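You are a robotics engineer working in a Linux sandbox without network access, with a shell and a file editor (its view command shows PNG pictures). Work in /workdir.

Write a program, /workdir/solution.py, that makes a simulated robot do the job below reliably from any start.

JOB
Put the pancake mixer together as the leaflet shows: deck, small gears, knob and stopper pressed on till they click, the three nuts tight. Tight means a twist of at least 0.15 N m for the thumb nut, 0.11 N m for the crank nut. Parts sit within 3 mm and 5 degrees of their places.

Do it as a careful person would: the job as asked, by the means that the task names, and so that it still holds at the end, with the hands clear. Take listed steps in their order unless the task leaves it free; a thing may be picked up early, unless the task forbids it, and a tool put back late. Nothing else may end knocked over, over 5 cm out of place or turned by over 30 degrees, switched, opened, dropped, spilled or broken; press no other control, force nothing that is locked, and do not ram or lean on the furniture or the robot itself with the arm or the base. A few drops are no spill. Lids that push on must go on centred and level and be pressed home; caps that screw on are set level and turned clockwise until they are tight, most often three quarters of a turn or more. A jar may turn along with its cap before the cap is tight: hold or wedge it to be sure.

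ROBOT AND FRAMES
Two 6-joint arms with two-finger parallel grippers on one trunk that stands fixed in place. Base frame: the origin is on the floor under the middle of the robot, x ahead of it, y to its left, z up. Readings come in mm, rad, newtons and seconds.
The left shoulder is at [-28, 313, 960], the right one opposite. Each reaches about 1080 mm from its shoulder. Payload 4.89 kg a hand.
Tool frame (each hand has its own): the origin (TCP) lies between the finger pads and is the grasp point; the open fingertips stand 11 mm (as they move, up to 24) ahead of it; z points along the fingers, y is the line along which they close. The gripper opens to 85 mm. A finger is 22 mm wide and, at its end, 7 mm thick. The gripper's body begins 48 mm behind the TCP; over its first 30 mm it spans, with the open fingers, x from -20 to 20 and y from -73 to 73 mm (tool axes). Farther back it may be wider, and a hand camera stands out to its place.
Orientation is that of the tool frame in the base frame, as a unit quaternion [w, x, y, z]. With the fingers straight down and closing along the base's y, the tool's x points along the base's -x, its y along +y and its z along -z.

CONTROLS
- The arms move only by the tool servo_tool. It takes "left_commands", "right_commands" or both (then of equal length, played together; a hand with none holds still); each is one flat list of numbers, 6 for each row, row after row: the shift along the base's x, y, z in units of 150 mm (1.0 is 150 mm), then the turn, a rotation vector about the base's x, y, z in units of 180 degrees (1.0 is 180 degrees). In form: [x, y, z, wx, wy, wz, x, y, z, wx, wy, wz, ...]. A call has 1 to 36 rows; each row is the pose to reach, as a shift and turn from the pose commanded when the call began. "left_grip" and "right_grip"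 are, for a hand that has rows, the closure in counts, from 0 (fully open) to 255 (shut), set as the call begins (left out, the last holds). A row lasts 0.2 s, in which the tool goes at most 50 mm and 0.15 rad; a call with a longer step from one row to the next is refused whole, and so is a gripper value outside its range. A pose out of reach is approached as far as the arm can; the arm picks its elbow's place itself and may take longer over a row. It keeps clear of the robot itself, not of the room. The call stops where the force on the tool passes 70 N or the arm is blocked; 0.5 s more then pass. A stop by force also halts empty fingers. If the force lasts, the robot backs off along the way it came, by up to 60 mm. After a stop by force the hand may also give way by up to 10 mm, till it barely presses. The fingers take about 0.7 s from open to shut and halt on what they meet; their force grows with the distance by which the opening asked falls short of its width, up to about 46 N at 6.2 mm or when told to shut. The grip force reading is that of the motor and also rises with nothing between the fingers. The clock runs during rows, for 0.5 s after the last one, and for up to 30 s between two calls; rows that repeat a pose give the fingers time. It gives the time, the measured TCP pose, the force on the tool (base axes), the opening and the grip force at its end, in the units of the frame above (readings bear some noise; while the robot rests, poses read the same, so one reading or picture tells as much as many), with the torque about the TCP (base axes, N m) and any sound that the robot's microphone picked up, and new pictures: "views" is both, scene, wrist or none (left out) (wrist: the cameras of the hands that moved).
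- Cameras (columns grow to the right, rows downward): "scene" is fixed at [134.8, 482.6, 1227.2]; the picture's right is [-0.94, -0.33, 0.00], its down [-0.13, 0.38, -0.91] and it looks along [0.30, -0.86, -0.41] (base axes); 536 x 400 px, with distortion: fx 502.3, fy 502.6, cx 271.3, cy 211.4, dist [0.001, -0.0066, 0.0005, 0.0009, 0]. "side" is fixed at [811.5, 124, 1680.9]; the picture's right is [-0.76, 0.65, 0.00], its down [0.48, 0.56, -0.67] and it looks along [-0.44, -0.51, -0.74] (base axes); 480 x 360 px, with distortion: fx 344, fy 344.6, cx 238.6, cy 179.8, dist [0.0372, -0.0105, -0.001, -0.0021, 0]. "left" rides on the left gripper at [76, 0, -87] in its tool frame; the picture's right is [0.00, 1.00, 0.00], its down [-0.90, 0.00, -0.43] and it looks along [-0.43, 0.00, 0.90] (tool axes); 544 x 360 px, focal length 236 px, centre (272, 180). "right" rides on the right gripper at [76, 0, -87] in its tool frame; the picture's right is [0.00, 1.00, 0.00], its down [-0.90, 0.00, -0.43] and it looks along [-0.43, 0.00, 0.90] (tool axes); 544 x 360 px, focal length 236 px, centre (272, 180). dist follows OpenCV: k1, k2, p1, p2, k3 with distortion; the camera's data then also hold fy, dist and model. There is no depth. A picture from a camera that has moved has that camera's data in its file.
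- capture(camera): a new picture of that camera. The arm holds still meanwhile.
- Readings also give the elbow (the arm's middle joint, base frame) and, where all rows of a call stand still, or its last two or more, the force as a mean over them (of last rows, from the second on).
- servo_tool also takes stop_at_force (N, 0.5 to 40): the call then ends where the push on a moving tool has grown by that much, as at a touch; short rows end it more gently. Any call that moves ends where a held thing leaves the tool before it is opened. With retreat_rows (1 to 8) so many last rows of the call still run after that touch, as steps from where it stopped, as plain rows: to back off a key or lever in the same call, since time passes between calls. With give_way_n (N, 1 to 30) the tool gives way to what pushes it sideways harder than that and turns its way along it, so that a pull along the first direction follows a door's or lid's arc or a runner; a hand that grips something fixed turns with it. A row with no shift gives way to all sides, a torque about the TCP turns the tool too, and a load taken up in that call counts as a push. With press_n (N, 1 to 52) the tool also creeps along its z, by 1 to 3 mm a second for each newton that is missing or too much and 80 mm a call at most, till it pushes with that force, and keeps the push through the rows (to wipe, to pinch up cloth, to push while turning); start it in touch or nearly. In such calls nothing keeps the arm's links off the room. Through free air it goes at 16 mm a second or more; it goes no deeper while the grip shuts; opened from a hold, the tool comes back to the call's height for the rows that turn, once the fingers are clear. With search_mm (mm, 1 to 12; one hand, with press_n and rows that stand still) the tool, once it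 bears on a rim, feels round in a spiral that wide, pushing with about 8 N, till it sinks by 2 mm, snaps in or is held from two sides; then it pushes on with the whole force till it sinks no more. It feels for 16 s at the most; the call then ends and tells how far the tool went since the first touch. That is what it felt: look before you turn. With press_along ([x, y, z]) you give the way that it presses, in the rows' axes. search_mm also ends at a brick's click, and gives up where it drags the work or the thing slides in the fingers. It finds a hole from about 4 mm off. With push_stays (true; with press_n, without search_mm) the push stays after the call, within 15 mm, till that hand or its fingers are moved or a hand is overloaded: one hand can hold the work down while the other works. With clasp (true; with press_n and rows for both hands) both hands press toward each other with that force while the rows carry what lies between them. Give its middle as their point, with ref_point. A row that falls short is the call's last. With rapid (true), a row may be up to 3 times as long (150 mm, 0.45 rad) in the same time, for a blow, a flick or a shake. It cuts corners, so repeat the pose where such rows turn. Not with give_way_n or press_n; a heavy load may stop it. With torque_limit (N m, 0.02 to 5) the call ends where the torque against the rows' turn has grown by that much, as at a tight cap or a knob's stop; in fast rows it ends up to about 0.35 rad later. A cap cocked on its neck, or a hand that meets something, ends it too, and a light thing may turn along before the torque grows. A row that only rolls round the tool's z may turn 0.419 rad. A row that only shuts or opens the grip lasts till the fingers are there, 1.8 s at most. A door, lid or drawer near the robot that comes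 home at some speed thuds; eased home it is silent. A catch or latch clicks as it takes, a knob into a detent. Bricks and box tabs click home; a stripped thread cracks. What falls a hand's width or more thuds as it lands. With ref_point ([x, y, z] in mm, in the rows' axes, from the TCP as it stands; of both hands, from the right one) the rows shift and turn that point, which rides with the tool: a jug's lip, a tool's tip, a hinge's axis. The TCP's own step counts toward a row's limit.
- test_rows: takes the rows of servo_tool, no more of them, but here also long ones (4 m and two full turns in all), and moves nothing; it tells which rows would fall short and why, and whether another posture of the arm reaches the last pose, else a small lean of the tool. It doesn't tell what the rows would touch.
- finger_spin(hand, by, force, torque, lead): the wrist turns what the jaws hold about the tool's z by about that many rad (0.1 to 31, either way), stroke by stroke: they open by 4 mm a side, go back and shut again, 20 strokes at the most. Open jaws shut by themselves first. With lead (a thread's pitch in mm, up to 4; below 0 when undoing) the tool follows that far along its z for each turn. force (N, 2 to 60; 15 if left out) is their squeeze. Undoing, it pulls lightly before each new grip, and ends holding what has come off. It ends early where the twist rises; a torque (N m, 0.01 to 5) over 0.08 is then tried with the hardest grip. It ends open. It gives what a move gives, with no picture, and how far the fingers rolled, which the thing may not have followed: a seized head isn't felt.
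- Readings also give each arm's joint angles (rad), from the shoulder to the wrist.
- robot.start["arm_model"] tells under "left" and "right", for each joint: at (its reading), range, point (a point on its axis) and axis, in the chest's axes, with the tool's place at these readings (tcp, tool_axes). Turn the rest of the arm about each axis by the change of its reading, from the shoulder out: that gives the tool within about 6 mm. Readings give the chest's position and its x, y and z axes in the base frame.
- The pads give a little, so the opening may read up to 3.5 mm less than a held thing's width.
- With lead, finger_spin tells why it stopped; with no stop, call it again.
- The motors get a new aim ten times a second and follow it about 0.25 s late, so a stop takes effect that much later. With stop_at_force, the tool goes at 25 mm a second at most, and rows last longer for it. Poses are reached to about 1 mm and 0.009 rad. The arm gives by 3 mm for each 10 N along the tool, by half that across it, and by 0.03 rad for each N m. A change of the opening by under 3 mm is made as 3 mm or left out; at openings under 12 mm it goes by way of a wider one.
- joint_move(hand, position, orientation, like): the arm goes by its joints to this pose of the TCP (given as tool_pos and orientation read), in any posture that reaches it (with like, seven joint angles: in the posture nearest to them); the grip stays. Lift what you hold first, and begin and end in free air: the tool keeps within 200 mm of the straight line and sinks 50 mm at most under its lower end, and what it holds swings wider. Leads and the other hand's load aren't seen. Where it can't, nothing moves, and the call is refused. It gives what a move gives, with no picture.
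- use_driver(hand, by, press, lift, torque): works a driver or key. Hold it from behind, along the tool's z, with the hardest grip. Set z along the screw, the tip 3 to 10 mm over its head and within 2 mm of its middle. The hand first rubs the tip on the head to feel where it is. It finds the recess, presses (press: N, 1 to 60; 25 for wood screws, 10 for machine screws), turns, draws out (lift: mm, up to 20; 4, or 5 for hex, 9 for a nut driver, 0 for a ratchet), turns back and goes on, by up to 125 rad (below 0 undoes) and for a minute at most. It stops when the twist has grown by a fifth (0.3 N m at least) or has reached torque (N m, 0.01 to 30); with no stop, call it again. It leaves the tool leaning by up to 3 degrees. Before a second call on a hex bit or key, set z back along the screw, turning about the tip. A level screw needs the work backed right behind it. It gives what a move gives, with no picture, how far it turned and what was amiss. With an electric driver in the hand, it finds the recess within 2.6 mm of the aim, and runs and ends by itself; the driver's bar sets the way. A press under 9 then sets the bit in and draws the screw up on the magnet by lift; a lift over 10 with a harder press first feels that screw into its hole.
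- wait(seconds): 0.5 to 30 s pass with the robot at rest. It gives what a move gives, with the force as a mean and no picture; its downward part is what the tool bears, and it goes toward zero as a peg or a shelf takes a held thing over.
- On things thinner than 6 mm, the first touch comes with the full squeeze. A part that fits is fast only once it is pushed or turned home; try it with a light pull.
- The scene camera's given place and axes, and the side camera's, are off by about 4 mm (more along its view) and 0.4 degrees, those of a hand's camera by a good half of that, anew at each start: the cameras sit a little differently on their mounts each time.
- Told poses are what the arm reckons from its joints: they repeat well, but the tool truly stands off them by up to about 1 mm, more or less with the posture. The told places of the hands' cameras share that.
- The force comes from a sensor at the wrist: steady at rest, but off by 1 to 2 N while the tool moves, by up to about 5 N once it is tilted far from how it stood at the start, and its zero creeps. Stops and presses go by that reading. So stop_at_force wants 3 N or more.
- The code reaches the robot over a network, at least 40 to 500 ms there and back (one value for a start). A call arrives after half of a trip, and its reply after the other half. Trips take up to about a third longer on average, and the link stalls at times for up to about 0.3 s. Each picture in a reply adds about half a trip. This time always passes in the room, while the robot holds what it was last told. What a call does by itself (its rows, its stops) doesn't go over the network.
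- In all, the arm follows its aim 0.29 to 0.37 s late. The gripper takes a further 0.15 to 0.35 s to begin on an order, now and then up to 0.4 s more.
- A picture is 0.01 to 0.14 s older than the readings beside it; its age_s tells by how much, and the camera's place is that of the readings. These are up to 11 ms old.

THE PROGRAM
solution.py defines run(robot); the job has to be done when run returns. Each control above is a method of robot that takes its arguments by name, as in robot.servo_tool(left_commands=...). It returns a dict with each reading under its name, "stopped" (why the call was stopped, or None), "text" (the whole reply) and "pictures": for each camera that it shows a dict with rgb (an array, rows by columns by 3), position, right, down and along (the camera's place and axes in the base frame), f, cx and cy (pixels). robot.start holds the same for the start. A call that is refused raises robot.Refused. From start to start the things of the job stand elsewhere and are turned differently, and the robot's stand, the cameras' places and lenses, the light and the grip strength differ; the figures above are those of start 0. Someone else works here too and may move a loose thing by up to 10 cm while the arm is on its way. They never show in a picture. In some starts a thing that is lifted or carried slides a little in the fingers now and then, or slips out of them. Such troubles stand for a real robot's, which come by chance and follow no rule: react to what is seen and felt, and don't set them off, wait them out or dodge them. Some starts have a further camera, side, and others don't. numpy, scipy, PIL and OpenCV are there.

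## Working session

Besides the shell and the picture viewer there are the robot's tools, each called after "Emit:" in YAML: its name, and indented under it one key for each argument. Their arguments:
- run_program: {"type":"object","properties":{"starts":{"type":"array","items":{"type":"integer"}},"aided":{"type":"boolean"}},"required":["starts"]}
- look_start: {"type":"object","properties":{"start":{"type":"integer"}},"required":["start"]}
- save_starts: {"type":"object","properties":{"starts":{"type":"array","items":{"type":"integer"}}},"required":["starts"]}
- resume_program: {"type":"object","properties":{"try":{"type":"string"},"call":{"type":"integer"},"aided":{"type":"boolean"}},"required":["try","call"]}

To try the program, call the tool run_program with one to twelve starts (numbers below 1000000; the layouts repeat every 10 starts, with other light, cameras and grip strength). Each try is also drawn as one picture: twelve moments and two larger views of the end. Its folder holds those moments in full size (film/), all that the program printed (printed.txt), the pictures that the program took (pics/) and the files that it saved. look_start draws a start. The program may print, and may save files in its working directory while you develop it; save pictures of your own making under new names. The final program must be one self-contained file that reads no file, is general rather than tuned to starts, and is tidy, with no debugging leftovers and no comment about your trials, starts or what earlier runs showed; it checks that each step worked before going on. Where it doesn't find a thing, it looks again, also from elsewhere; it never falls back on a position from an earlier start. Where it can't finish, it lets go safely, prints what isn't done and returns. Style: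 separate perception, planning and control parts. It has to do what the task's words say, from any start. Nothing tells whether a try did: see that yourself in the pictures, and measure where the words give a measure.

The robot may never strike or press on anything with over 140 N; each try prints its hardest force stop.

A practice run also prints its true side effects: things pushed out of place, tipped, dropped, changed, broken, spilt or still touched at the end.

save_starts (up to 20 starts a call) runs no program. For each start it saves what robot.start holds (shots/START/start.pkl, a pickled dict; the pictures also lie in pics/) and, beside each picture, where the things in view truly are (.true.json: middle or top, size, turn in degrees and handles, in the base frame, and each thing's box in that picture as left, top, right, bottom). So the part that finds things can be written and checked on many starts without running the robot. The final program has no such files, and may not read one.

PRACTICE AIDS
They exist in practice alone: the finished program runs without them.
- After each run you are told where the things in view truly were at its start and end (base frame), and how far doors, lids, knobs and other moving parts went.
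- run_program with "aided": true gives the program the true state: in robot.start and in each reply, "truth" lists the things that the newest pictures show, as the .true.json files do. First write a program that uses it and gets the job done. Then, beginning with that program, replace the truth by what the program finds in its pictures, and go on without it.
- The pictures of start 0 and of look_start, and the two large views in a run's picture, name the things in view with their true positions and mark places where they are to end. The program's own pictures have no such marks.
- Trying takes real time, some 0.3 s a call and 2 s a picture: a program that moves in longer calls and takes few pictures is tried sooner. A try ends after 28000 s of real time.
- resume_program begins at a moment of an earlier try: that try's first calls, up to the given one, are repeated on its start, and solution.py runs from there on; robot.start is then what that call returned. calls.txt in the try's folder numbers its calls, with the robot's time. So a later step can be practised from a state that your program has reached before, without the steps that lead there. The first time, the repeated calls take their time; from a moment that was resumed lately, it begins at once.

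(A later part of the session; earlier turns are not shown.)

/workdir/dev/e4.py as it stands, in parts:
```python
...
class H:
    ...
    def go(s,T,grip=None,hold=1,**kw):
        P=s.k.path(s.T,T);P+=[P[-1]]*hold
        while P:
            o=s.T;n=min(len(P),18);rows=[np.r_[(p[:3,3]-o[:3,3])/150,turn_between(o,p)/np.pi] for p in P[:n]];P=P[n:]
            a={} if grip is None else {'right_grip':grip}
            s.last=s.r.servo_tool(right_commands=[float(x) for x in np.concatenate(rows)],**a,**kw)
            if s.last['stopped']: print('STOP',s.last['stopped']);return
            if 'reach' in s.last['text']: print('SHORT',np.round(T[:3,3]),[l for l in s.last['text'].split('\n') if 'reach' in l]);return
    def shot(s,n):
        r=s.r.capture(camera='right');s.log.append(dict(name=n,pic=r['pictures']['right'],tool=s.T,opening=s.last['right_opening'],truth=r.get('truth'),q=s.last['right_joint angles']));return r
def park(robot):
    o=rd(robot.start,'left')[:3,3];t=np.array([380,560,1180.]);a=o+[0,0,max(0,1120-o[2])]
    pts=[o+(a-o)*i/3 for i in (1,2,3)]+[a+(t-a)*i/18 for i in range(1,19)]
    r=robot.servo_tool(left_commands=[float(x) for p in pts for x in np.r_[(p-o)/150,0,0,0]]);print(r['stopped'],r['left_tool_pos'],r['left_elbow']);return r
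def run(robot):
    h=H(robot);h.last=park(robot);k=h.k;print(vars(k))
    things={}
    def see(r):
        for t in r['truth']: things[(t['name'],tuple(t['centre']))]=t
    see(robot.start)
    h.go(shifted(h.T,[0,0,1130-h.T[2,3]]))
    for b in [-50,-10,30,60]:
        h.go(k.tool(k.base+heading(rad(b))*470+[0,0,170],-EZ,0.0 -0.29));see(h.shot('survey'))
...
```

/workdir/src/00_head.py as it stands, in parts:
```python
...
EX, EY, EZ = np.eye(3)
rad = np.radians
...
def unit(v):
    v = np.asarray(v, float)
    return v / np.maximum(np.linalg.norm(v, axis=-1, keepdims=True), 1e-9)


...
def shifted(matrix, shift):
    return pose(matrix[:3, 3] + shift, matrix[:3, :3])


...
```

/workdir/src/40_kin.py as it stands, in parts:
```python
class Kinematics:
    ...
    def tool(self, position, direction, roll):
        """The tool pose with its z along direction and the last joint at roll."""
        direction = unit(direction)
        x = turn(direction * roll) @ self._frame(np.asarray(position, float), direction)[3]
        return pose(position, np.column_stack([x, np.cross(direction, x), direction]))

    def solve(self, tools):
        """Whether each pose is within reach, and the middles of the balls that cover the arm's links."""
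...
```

View /workdir/tmp/a.png

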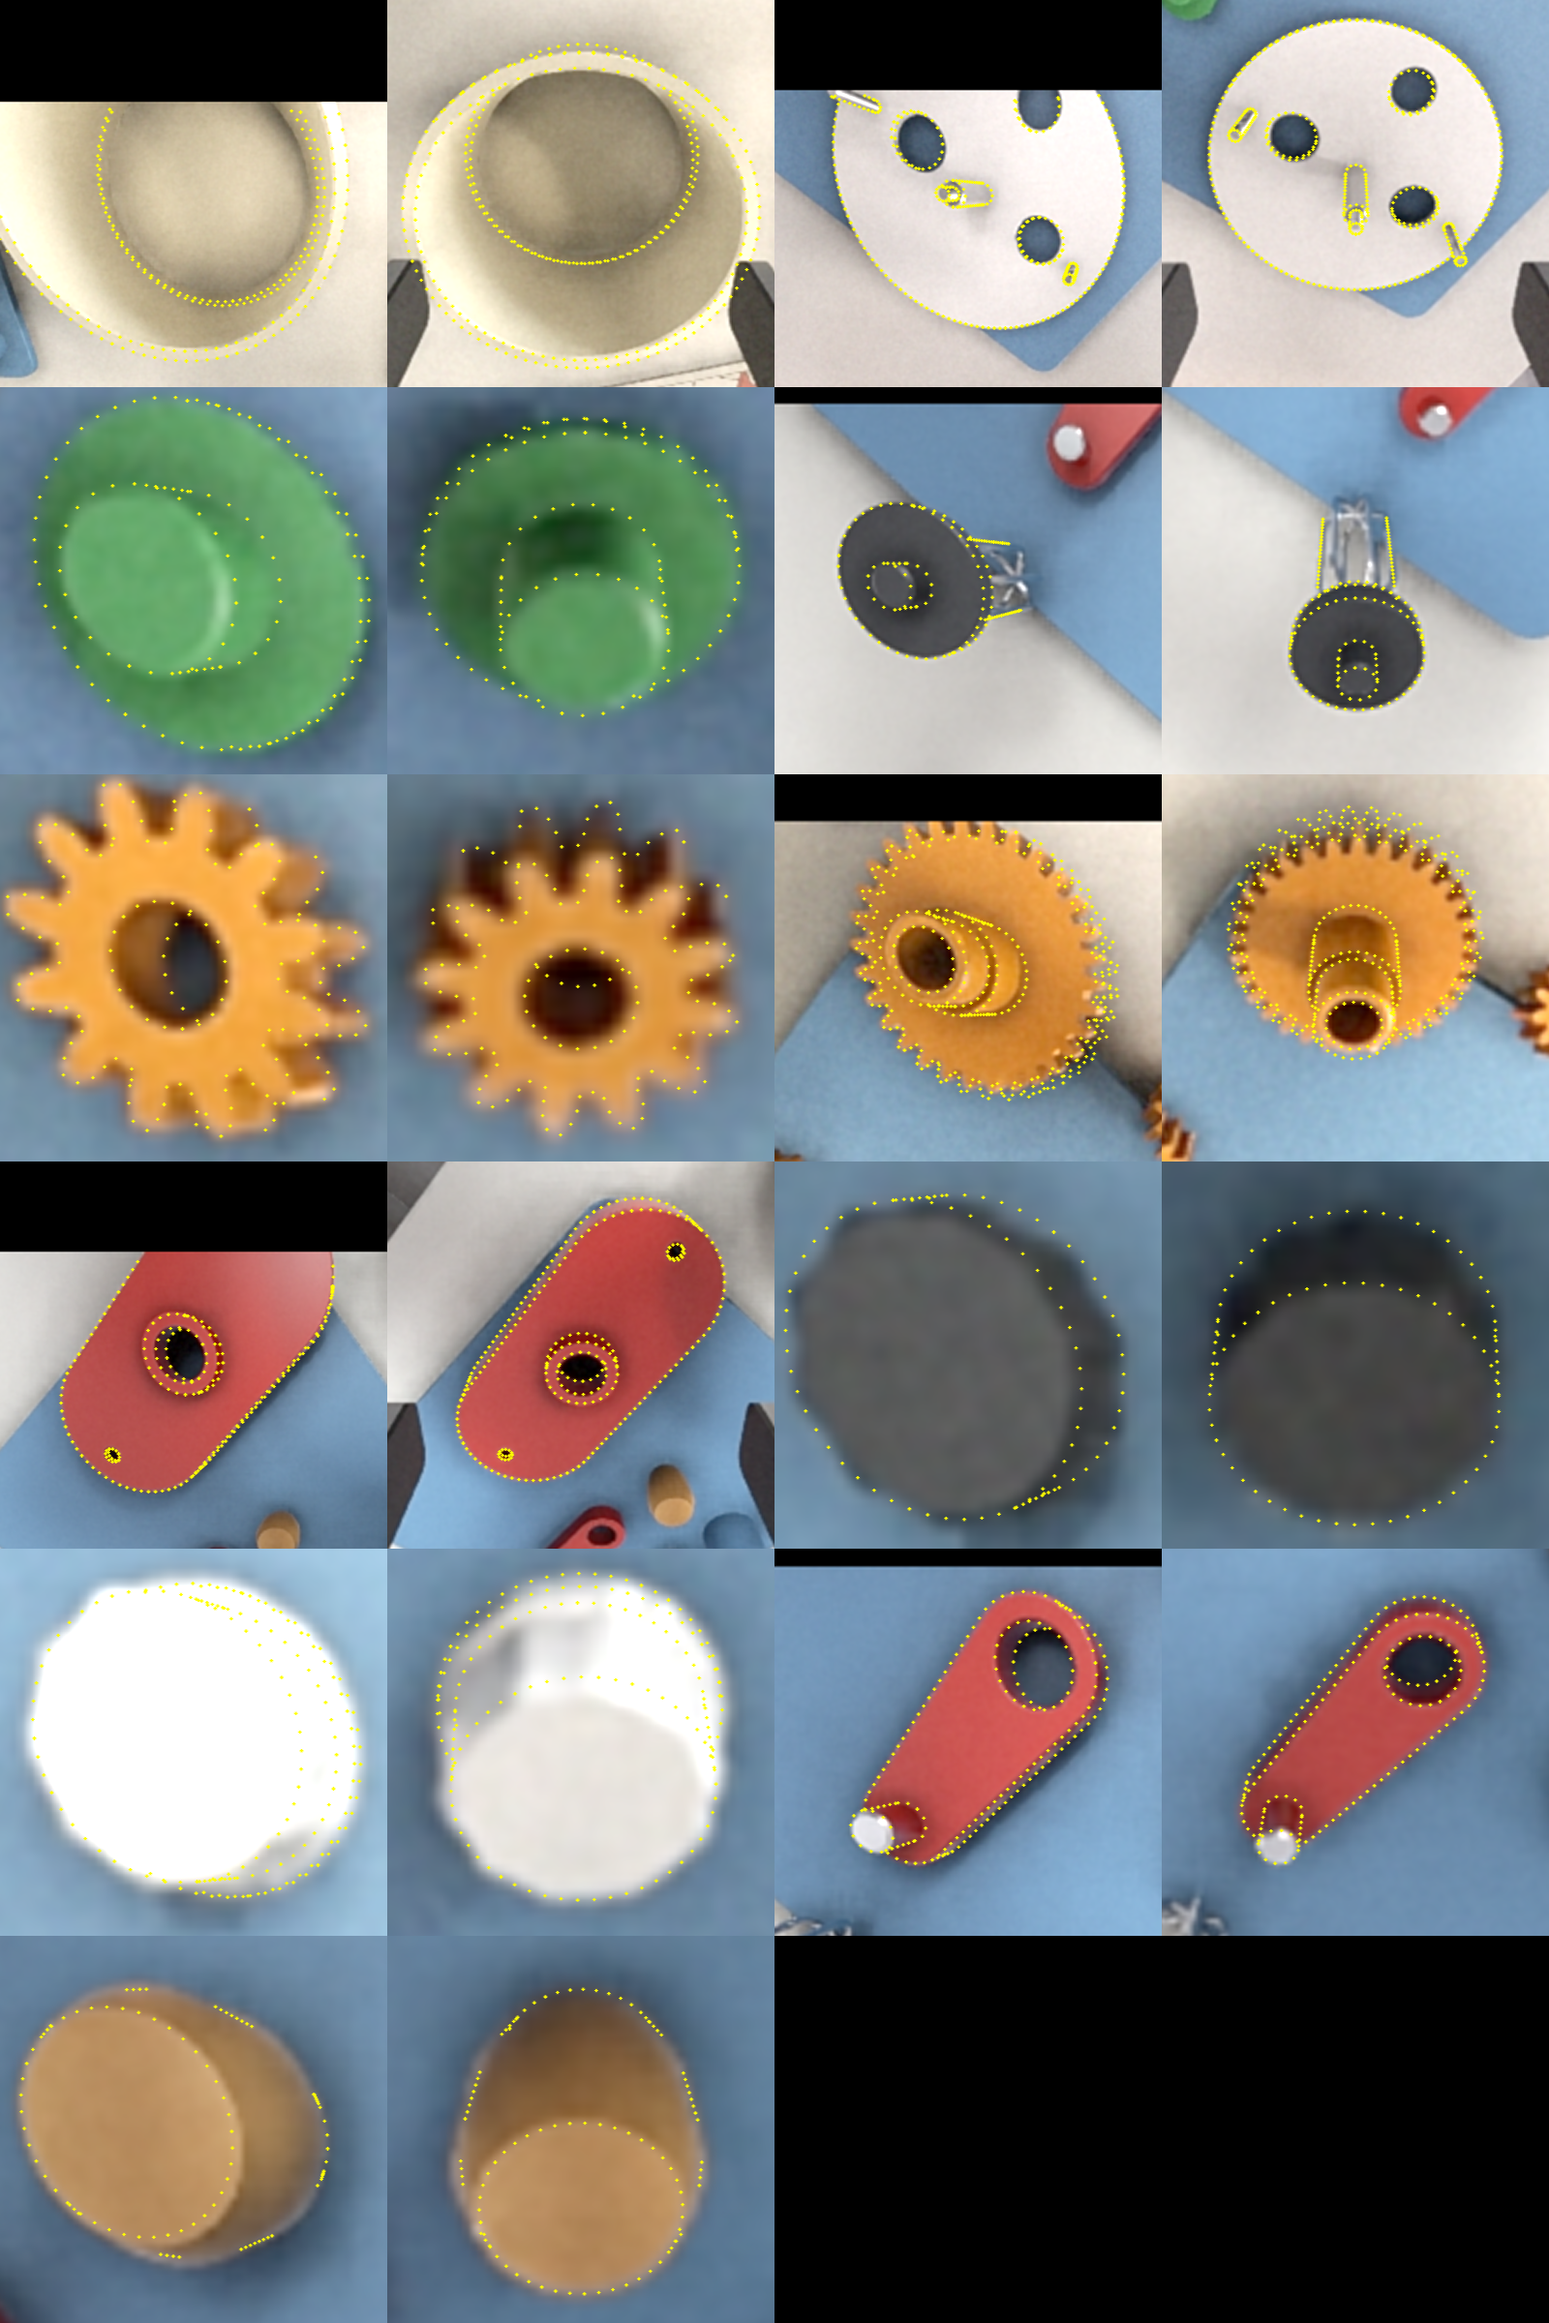

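```bash
cd /workdir; python3 - <<'E'
s=open('dev/e4.py').read()
open('dev/h0.py','w').write(s[:s.index('def run(robot)')])
E
cat > dev/e5.py <<'E'
def run(robot):
    h=H(robot);h.last=park(robot);k=h.k
    h.go(shifted(h.T,[0,0,1050-h.T[2,3]]))
    c=np.array([499,-80,760.]);f=unit(np.r_[(c-k.base)[:2],0]);s=np.cross(EZ,f)
    def aim(c,d,roll,dist,n,off=0):
        p=c.copy()
        for i in range(4):
            T=k.tool(p,d,roll);R=T[:3,:3];p=c-R@np.array([-0.43+off,0,0.903])*dist-R@[76,0,-87.4]
        T=k.tool(p,d,roll)
        if not k.solve(T)[0] : print('skip',n,roll);return
        if np.linalg.norm(T[:3,3]-h.T[:3,3])>60 and min(T[2,3],h.T[2,3])<880:
            h.go(shifted(h.T,[0,0,max(0,910-h.T[2,3])]),hold=0);h.go(shifted(T,[0,0,max(0,910-T[2,3])]),hold=0)
        h.go(T);h.shot(n);h.log[-1]['cmd']=T
    for r in [0,60,120,165,-60,-120,-165]:
        T=k.tool(c+[0,0,135],-EZ,rad(r));h.go(T);h.shot('roll');h.log[-1]['cmd']=T
    for d in [f*.45,-f*.45,s*.45,-s*.45]:
        for r in [-90,0,90]: aim(c,-EZ+d,rad(r),250,'tilt')
    for o in [f*90,-f*60,s*110,-s*110]:
        T=k.tool(c+o+[0,0,125],-EZ,-.3);h.go(T);h.shot('shift');h.log[-1]['cmd']=T
    aim(c,-EZ+f*.9,0,260,'low');aim(c,-EZ+s*.8,rad(-90),260,'low');aim(c,-EZ+s*.8,rad(90),260,'low')
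    for g in [255,180,90,0]:
        h.go(k.tool([400,-190,900],-EZ,.5),grip=g,hold=3);h.shot('fingers');h.go(k.tool([400,-190,785],-EZ,.5),hold=2)
        z=[]
        for i in range(2):
            h.go(shifted(h.T,[0,0,-30]),stop_at_force=4);z.append((h.T[2,3],h.last['right_force'][2]))
            h.go(shifted(h.T,[0,0,6]))
        print('touch',g,h.last['right_opening'],z)
    print(h.last['text'])
    h.go(shifted(h.T,[0,0,130]))
    for n,c,dist in [('large gear wheel',[315,-261,775],190),('small gear',[421,-274,757],160),('filler stopper',[526,-270,762],160)]:
        c=np.array(c,float)
        for r,d in [(0,-EZ),(60,-EZ),(120,-EZ),(100,-EZ-EY*.5),(60,-EZ-EY*.5+EX*.3),(0,-EZ-EX*.4)]: aim(c,d,rad(r),dist,n)
    h.go(shifted(h.T,[0,0,950-h.T[2,3]]))
    for r in [0,90,-90]: aim(np.array([412,-462,845.]),-EZ,rad(r),260,'mixer bowl')
    aim(np.array([412,-462,820.]),-EZ-EY*.9,rad(90),330,'mixer bowl')
    pickle.dump(dict(log=h.log),open('log.pkl','wb'))
E
cat src/00_head.py src/40_kin.py dev/h0.py dev/e5.py > solution.py
```

```text
(no output)
```

Emit:
run_program:
  starts: [7]
  aided: true

```text
start 7: the program ran to its end; ended at 267 s after 144 calls; force stops 0; side effects: none; picture: runs/008_start7/film.png
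truly, at the start (base frame, mm): mixer bowl middle [412.0, -462.0, 792.0], turned 132.0 degrees; wire beater middle [482.0, -644.0, 802.0], turned 128.0 degrees; wire beater middle [565.0, -703.0, 802.0], turned 91.0 degrees; large gear wheel middle [315.0, -261.0, 774.0], turned -102.0 degrees; gear cover middle [375.0, -731.0, 767.0], turned -86.0 degrees; crank arm middle [477.0, -815.0, 763.0], turned -86.0 degrees; gear deck middle [499.0, -80.0, 785.0], turned 31.0 degrees; small gear middle [309.0, -192.0, 751.0], turned 0.0 degrees; small gear middle [421.0, -274.0, 755.0], turned 72.0 degrees; thumb nut middle [555.0, -799.0, 757.0], turned -133.0 degrees; thumb nut middle [436.0, -892.0, 757.0], turned -51.0 degrees; crank nut middle [338.0, -912.0, 754.0], turned -8.0 degrees; crank knob middle [462.0, -715.0, 764.0], turned 102.0 degrees; filler stopper middle [526.0, -270.0, 760.0], turned 162.0 degrees; plastic board middle [444.0, -166.0, 744.0], turned -93.0 degrees; plastic board middle [456.0, -766.0, 762.0], turned -86.0 degrees
truly, at the end (base frame, mm): mixer bowl middle [412.0, -462.0, 792.0], turned 132.0 degrees; wire beater middle [482.0, -644.0, 802.0], turned 128.0 degrees; wire beater middle [565.0, -703.0, 802.0], turned 91.0 degrees; large gear wheel middle [315.0, -261.0, 774.0], turned -102.0 degrees; gear cover middle [375.0, -731.0, 767.0], turned -86.0 degrees; crank arm middle [477.0, -815.0, 763.0], turned -86.0 degrees; gear deck middle [499.0, -80.0, 785.0], turned 31.0 degrees; small gear middle [309.0, -192.0, 751.0], turned 0.0 degrees; small gear middle [421.0, -274.0, 755.0], turned 72.0 degrees; thumb nut middle [555.0, -799.0, 757.0], turned -133.0 degrees; thumb nut middle [436.0, -892.0, 757.0], turned -51.0 degrees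; crank nut middle [338.0, -912.0, 754.0], turned -8.0 degrees; crank knob middle [462.0, -715.0, 764.0], turned 102.0 degrees; filler stopper middle [526.0, -270.0, 760.0], turned 162.0 degrees; plastic board middle [444.0, -166.0, 744.0], turned -93.0 degrees; leaflet middle [732.0, -493.0, 873.0], turned -81.0 degrees
None [379.5, 559.1, 1179.3] [-48.0, 297.1, 1352.0]
skip low 0
STOP stopped in row 1 (right hand): the force on the tool changed by as much as was asked; the commanded pose now lies on the row's line, as far along as the tool got
STOP stopped in row 1 (right hand): the force on the tool changed by as much as was asked; the commanded pose now lies on the row's line, as far along as the tool got
touch 255 0.0 [(np.float64(773.0), 0.9), (np.float64(773.0), 1.3)]
STOP stopped in row 1 (right hand): the force on the tool changed by as much as was asked; the commanded pose now lies on the row's line, as far along as the tool got
STOP stopped in row 1 (right hand): the force on the tool changed by as much as was asked; the commanded pose now lies on the row's line, as far along as the tool got
touch 180 24.8 [(np.float64(773.2), 1.3), (np.float64(773.0), 0.6)]
STOP stopped in row 1 (right hand): the force on the tool changed by as much as was asked; the commanded pose now lies on the row's line, as far along as the tool got
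STOP stopped in row 1 (right hand): the force on the tool changed by as much as was asked; the commanded pose now lies on the row's line, as far along as the tool got
touch 90 54.8 [(np.float64(769.3), 1.6), (np.float64(769.1), 1.3)]
STOP stopped in row 2 (right hand): the force on the tool changed by as much as was asked; the commanded pose now lies on the row's line, as far along as the tool got
STOP stopped in row 1 (right hand): the force on the tool changed by as much as was asked; the commanded pose now lies on the row's line, as far along as the tool got
touch 0 84.8 [(np.float64(760.2), -0.1), (np.float64(760.3), 0.5)]
time_s: 173.6
left_tool_pos: [379.9, 559.1, 1179.3]
left_orientation: [0.0, 0.0, 1.0, 0.0]
left_force: [-1.0, -0.3, 0.9]
left_torque: [0.04, -0.13, 0.0]
left_opening: 85.3
left_grasp_force: 0.0
left_joint angles: [-0.805, -0.396, 0.0, 1.789, 1.393, 1.571, -0.805]
left_elbow: [-48.0, 296.9, 1351.9]
right_tool_pos: [400.0, -190.0, 766.5]
right_orientation: [0.0, 0.121, 0.993, -0.001]
right_force: [-1.0, -0.2, 0.3]
right_torque: [0.01, -0.14, 0.01]
right_opening: 84.8
right_grasp_force: 0.1
right_joint angles: [0.264, 0.304, 0.0, 2.414, 2.717, 1.573, 0.506]
right_elbow: [180.9, -380.0, 1366.0]
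right joints allow a turn about the tool's z of: [2.443, -3.491]
chest position: [-0.0, 0.0, 960.0]
chest axes: [[1.0, 0.0, 0.0], [0.0, 1.0, 0.0], [0.0, 0.0, 1.0]]
```

```bash
cd /workdir && ls -la . src dev data runs && wc -l src/* dev/*
```

```text
.:
total 64
drwxr-xr-x 10 agent agent  4096 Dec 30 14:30 .
drwxr-xr-x 22 root  root   4096 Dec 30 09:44 ..
drwxr-xr-x  2 agent agent  4096 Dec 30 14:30 data
drwxr-xr-x  2 agent agent  4096 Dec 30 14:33 dev
-rw-r--r--  1 agent agent   661 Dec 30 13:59 dump.py
-rw-r--r--  1 agent agent   597 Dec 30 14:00 geo.py
drwxr-xr-x  2 agent agent  4096 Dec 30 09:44 pics
drwxr-xr-x 17 agent agent  4096 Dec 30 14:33 runs
drwxr-xr-x 22 agent agent  4096 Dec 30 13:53 shots
-rw-r--r--  1 agent agent 10574 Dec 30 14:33 solution.py
drwxr-xr-x  2 agent agent  4096 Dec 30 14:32 src
drwxr-xr-x  3 agent agent  4096 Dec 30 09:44 start0
drwxr-xr-x  2 agent agent  4096 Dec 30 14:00 tmp

data:
total 310048
drwxr-xr-x  2 agent agent     4096 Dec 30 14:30 .
drwxr-xr-x 10 agent agent     4096 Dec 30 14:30 ..
-rw-r--r--  1 agent agent 31862428 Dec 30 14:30 d0.pkl
-rw-r--r--  1 agent agent 31864033 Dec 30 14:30 d1.pkl
-rw-r--r--  1 agent agent 31863892 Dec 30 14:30 d2.pkl
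-rw-r--r--  1 agent agent 31864042 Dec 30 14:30 d3.pkl
-rw-r--r--  1 agent agent 31864011 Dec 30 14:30 d4.pkl
-rw-r--r--  1 agent agent 30682210 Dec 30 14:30 d5.pkl
-rw-r--r--  1 agent agent 31863610 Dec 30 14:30 d6.pkl
-rw-r--r--  1 agent agent 31863884 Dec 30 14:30 d7.pkl
-rw-r--r--  1 agent agent 31863687 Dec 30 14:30 d8.pkl
-rw-r--r--  1 agent agent 31863356 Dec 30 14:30 d9.pkl

dev:
total 48
drwxr-xr-x  2 agent agent 4096 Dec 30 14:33 .
drwxr-xr-x 10 agent agent 4096 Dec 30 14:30 ..
-rw-r--r--  1 agent agent 4406 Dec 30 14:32 dims.py
-rw-r--r--  1 agent agent  469 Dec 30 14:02 e1.py
-rw-r--r--  1 agent agent 1138 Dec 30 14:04 e2.py
-rw-r--r--  1 agent agent 2160 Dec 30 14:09 e3.py
-rw-r--r--  1 agent agent 3856 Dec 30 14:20 e4.py
-rw-r--r--  1 agent agent 2108 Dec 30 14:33 e5.py
-rw-r--r--  1 agent agent 1444 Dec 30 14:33 h0.py
-rw-r--r--  1 agent agent 1578 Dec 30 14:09 lib0.py
-rw-r--r--  1 agent agent  697 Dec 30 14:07 view.py

runs:
total 68
drwxr-xr-x 17 agent agent 4096 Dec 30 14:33 .
drwxr-xr-x 10 agent agent 4096 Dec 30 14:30 ..
drwxr-xr-x  4 agent agent 4096 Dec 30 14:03 002_start0
drwxr-xr-x  4 agent agent 4096 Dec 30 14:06 003_start0
drwxr-xr-x  3 agent agent 4096 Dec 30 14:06 004_start2
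drwxr-xr-x  4 agent agent 4096 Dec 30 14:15 005_start0
drwxr-xr-x  4 agent agent 4096 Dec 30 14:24 006_start2
drwxr-xr-x  4 agent agent 4096 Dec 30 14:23 006_start9
drwxr-xr-x  4 agent agent 4096 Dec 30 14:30 007_start1
drwxr-xr-x  4 agent agent 4096 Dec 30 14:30 007_start10
drwxr-xr-x  4 agent agent 4096 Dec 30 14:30 007_start3
drwxr-xr-x  4 agent agent 4096 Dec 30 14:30 007_start4
drwxr-xr-x  4 agent agent 4096 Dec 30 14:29 007_start5
drwxr-xr-x  4 agent agent 4096 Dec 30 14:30 007_start6
drwxr-xr-x  4 agent agent 4096 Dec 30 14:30 007_start7
drwxr-xr-x  4 agent agent 4096 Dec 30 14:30 007_start8
drwxr-xr-x  4 agent agent 4096 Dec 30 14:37 008_start7

src:
total 40
drwxr-xr-x  2 agent agent 4096 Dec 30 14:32 .
drwxr-xr-x 10 agent agent 4096 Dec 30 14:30 ..
-rw-r--r--  1 agent agent 2382 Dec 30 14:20 00_head.py
-rw-r--r--  1 agent agent 7518 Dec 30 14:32 10_shapes.py
-rw-r--r--  1 agent agent 1762 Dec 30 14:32 15_parts.py
-rw-r--r--  1 agent agent 6597 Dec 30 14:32 20_fit.py
-rw-r--r--  1 agent agent 4640 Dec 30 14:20 40_kin.py
   94 src/00_head.py
  147 src/10_shapes.py
   18 src/15_parts.py
  133 src/20_fit.py
   83 src/40_kin.py
   68 dev/dims.py
   11 dev/e1.py
   29 dev/e2.py
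   36 dev/e3.py
   64 dev/e4.py
   36 dev/e5.py
   22 dev/h0.py
   32 dev/lib0.py
   14 dev/view.py
  787 total
```

```bash
cd /workdir && cat src/00_head.py src/10_shapes.py src/15_parts.py
```

```text
"""Puts the pancake mixer together in the leaflet's order, with the right hand and its camera.

Lengths are in mm and angles in rad. A pose is a 4 x 4 matrix. A part's own frame has its origin
in the middle of its underside and its z along the axis on which it is fitted.
"""
import itertools
from dataclasses import dataclass, field

import cv2
import numpy as np
from scipy import ndimage
from scipy.spatial.transform import Rotation

# ======================================================================================
# Geometry
# ======================================================================================

EX, EY, EZ = np.eye(3)
rad = np.radians


class Trouble(Exception):
    """A step did not work as planned."""


def unit(v):
    v = np.asarray(v, float)
    return v / np.maximum(np.linalg.norm(v, axis=-1, keepdims=True), 1e-9)


def turn(vector):
    return Rotation.from_rotvec(vector).as_matrix()


def turn_between(a, b):
    """The rotation vector that takes the orientation of pose a to that of pose b."""
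    return Rotation.from_matrix(b[:3, :3] @ a[:3, :3].T).as_rotvec()


def swing(a, b):
    """The smallest rotation that takes direction a to direction b."""
    axis = np.cross(a, b)
    if np.linalg.norm(axis) < 1e-9:
        axis = np.cross(a, EX if abs(a[0]) < 0.9 else EY)
    return turn(unit(axis) * angle(a, b))


def angle(a, b):
    return np.arccos(np.clip(np.sum(unit(a) * unit(b), axis=-1), -1, 1))


def wrap(a, period=2 * np.pi):
    return (a + period / 2) % period - period / 2


def heading(a):
    return np.array([np.cos(a), np.sin(a), 0.0])


def pose(position=(0, 0, 0), rotation=None):
    matrix = np.eye(4)
    matrix[:3, 3] = position
    if rotation is not None:
        matrix[:3, :3] = rotation
    return matrix


def level(position, yaw=0.0):
    return pose(position, turn(EZ * yaw))


def shifted(matrix, shift):
    return pose(matrix[:3, 3] + shift, matrix[:3, :3])


def inverse(matrix):
    return pose(-matrix[:3, :3].T @ matrix[:3, 3], matrix[:3, :3].T)


def apply(matrix, points):
    return np.asarray(points, float) @ matrix[:3, :3].T + matrix[:3, 3]


def yaw_of(matrix):
    return np.arctan2(matrix[1, 0], matrix[0, 0])


def tilt_of(matrix):
    return angle(matrix[:3, 2], EZ)


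def grid(*axes):
    return np.stack(np.meshgrid(*axes, indexing="ij"), -1).reshape(-1, len(axes)).astype(float)


# ======================================================================================
# Shapes
# ======================================================================================


@dataclass(frozen=True)
class Lathe:
    """A round body, given by (height, radius) pairs. With `to`, its axis is swept into an oblong."""
    profile: tuple
    at: tuple = (0, 0)
    to: tuple = None
    taper: float = 0.0
    teeth: int = 0
    coloured: bool = True
    airy: bool = False

    def tooth(self, bearing):
        """How far the outline lies inside the circle of the teeth's tips."""
        if not self.teeth:
            return 0.0
        phase = np.abs(wrap(bearing * self.teeth)) / np.pi
        return -np.interp(phase, *TOOTH_FORM[self.teeth])

    def distance(self, points):
        heights, radii = np.array(self.profile, float).T
        x, y, z = points[..., 0] - self.at[0], points[..., 1] - self.at[1], points[..., 2]
        radius = np.interp(z, heights, radii)
        if self.to:
            dx, dy = np.subtract(self.to, self.at)
            share = np.clip((x * dx + y * dy) / (dx * dx + dy * dy), 0, 1)
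            x, y, radius = x - share * dx, y - share * dy, radius + share * self.taper
        if self.teeth:
            radius = radius + self.tooth(np.arctan2(y, x))
        side, end = np.hypot(x, y) - radius, np.maximum(heights[0] - z, z - heights[-1])
        return np.where((side > 0) & (end > 0), np.hypot(side, end), np.maximum(side, end))

    def ends(self):
        return [(self.at, 0.0)] + ([(self.to, self.taper)] if self.to else [])

    def outline(self, height, radius, spacing):
        """Evenly spaced points around the body at one height, with their tangents."""
        bearings = np.linspace(-np.pi, np.pi, 1441)
        ring = np.c_[np.cos(bearings), np.sin(bearings)]
        line = self.at + ring * np.reshape(radius + self.tooth(bearings), (-1, 1))
        if self.to:
            far = self.to + ring * (radius + self.taper)
            line = np.where((np.sum((far - line) * ring, 1) > 0)[:, None], far, line)
        line = np.vstack([line[:-1], line[:1]])
        length = np.r_[0, np.cumsum(np.linalg.norm(np.diff(line, axis=0), axis=1))]
        marks = np.linspace(0, length[-1], max(12, int(length[-1] / spacing)), endpoint=False)

        def along(s):
            return np.column_stack([np.interp(s % length[-1], length, c) for c in line.T] + [np.full(len(s), height)])

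        return along(marks), unit(along(marks + 0.2) - along(marks - 0.2))

    def creases(self):
        """The profile's corners that show as edges."""
        line = np.array(self.profile, float)
        steps = np.diff(line, axis=0)
        bends = angle(steps[:-1], steps[1:]) > rad(25)
        return [] if self.airy else line[np.r_[True, bends, True]]

    def flanks(self, eye, spacing):
        """Points on the lines along which the body's side turns away from the eye, with their tangents."""
        found = []
        for (centre, extra), (low, high) in itertools.product(self.ends(), zip(self.profile, self.profile[1:])):
            rise = high[0] - low[0]
            if rise < 2 or self.teeth:
                continue
            slope, offset = (high[1] - low[1]) / rise, eye[:2] - centre
            cosine = (low[1] + extra + slope * (eye[2] - low[0])) / max(np.hypot(*offset), 1e-6)
            if abs(cosine) < 0.95:
                count = max(1, int(rise / spacing))
                up = (np.arange(count)[:, None] + 0.5) * rise / count
                for sign in (-1, 1):
                    out = heading(np.arctan2(offset[1], offset[0]) + sign * np.arccos(cosine))
                    points = np.r_[centre, low[0]] + (low[1] + extra + slope * up) * out + up * EZ
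                    found.append((points, np.tile(unit(EZ + slope * out), (count, 1))))
        return found


class Shape:
    """Bodies less holes. `period` is the yaw after which it looks the same (0 if round)."""

    def __init__(self, bodies, holes=(), period=0.0, spacing=2.0):
        self.bodies, self.holes, self.period, self.spacing = list(bodies), list(holes), period, spacing
        self.hulls = [np.vstack([b.outline(*corner, max(spacing, corner[1] / 4))[0] for corner in pair])
                      for b in self.bodies for pair in zip(b.profile, b.profile[1:]) if pair[1][0] - pair[0][0] > 0.1]
        self.tinted = [b.coloured for b in self.bodies for low, high in zip(b.profile, b.profile[1:])
                       if high[0] - low[0] > 0.1]
        self.skin = np.vstack([b.outline(z, np.interp(z, *np.array(b.profile).T), 5.0)[0] for b in self.bodies
                               for z in np.union1d(np.array(b.profile)[:, 0],
                                                   np.arange(b.profile[0][0], b.profile[-1][0], 6.0))])
        low, high = self.skin.min(0), self.skin.max(0)
        self.middle, self.height = (low + high) / 2, high[2]
        self.radius = np.linalg.norm(self.skin - self.middle, axis=1).max()
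        rims = [lathe.outline(*corner, spacing) for lathe in self.bodies + self.holes for corner in lathe.creases()]
        points, tangents = (np.vstack(column) for column in zip(*rims))
        real = (np.abs(self.distance(points)) < 0.15) | (self._hollow(points) < 0.15)
        self.rims = points[real], tangents[real]

    def _hollow(self, points):
        return np.min([np.full(points.shape[:-1], np.inf)] + [hole.distance(points) for hole in self.holes], axis=0)

    def distance(self, points, airy=True):
        """Signed distance from the surface, with the holes filled; `airy` counts wire cages as solid."""
        return np.min([b.distance(points) for b in self.bodies if airy or not b.airy], axis=0)

    def hides(self, points, eye, depth=0.25):
        """Which points are hidden from the eye by this shape; all in the shape's frame."""
        rays = unit(eye - points)
        closest = np.sum((self.middle - points) * rays, 1)
        miss = np.linalg.norm(points + closest[:, None] * rays - self.middle, axis=1)
        hidden = np.zeros(len(points), bool)
        near = (miss < self.radius) & (closest > -self.radius)
        if near.any():
            begin = np.maximum(closest[near] - self.radius, 0)[:, None]
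            steps = begin + 0.8 + 2 * self.radius * np.linspace(0, 1, int(12 + self.radius / 2)) ** 1.6
            probes = points[near, None] + steps[..., None] * rays[near, None]
            solid = self.distance(probes, airy=False) < -depth
            if self.holes:
                solid[solid] = self._hollow(probes[solid]) > depth
            hidden[near] = solid.any(1)
        return hidden

    def edges(self, eye):
        """The edge points that an eye at this place sees, with their tangents."""
        flanks = [line for body in self.bodies for line in body.flanks(eye, self.spacing)]
        points, tangents = self.rims
        if flanks:
            extra, directions = (np.vstack(column) for column in zip(*flanks))
            real = np.abs(self.distance(extra)) < 0.15
            points, tangents = np.vstack([points, extra[real]]), np.vstack([tangents, directions[real]])
        seen = ~self.hides(points, eye)
        return points[seen], tangents[seen]


def rod(low, high, radius, **more):
    return Lathe(((low, radius), (high, radius)), **more)


def steps(*levels, **more):
    """A body of stacked cylinders, each given as (low, high, radius)."""
    return Lathe(tuple(corner for low, high, r in levels for corner in ((low + 1e-3, r), (high, r))), **more)


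TOOTH_FORM = {12: ((0, 0.17, 0.5, 0.62, 1), (0, 0, 2, 4.5, 4.5)), 32: ((0, 0.22, 0.5, 0.68, 1), (0, 0, 2, 4.5, 4.5))}
S = {}
S['mixer bowl'] = Shape([Lathe(((0, 66), (12, 76), (101, 85), (101.01, 87), (105, 87)))], [rod(5, 105, 81)], spacing=6)
S['gear deck'] = Shape([steps((0, 6, 80), (6, 10, 87)), steps((10, 60, 6), (60, 73, 3), coloured=False),
    rod(10, 47, 3, at=(70, 0), coloured=False), rod(10, 47, 3, at=(-70, 0), coloured=False)],
    [rod(6, 10, 14.5, at=(44, 0)), rod(6, 10, 14.5, at=(-44, 0)), rod(6, 10, 12.5, at=(0, -58))], period=2 * np.pi, spacing=4)
S['filler stopper'] = Shape([steps((0, 7, 12.3), (7, 10, 16), (10, 23, 8))])
S['wire beater'] = Shape([steps((78, 87, 14), (87, 94, 18), (94, 106, 5)),
    Lathe(((0, 8), (6, 12), (60, 12), (72, 3), (78, 3)), coloured=False, airy=True)], spacing=2.5)
S['small gear'] = Shape([rod(0, 12, 14, teeth=12)], [rod(0, 12, 5)], period=rad(30), spacing=1.5)
S['large gear wheel'] = Shape([rod(0, 12, 34, teeth=32), steps((12, 36, 11), (36, 50, 9))], [rod(0, 50, 6.3)], period=rad(11.25), spacing=2)
S['gear cover'] = Shape([rod(0, 27, 38, at=(-46, 0), to=(46, 0)), rod(27, 36, 17)],
    [rod(0, 24, 35, at=(-46, 0), to=(46, 0)), rod(24, 36, 11.7), rod(24, 27, 3.7, at=(70, 0)), rod(24, 27, 3.7, at=(-70, 0))], period=np.pi, spacing=4)
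S['thumb nut'] = Shape([steps((0, 4, 8), (4, 15.5, 11.8))], [rod(0, 10, 3)], spacing=1.5)
S['crank nut'] = Shape([steps((0, 2.5, 13.5), (2.5, 15.5, 11.8))], [rod(0, 10, 3)], spacing=1.5)
S['crank arm'] = Shape([rod(0, 12, 15, to=(54, 0), taper=-4), rod(12, 28, 5, at=(54, 0), coloured=False)], [rod(0, 12, 9.3)], period=2 * np.pi, spacing=2.5)
S['crank knob'] = Shape([Lathe(((0, 9.5), (8, 12), (20, 13.2), (26, 12.5), (31, 10.5)))], [rod(0, 16, 5)], spacing=1.5)
```

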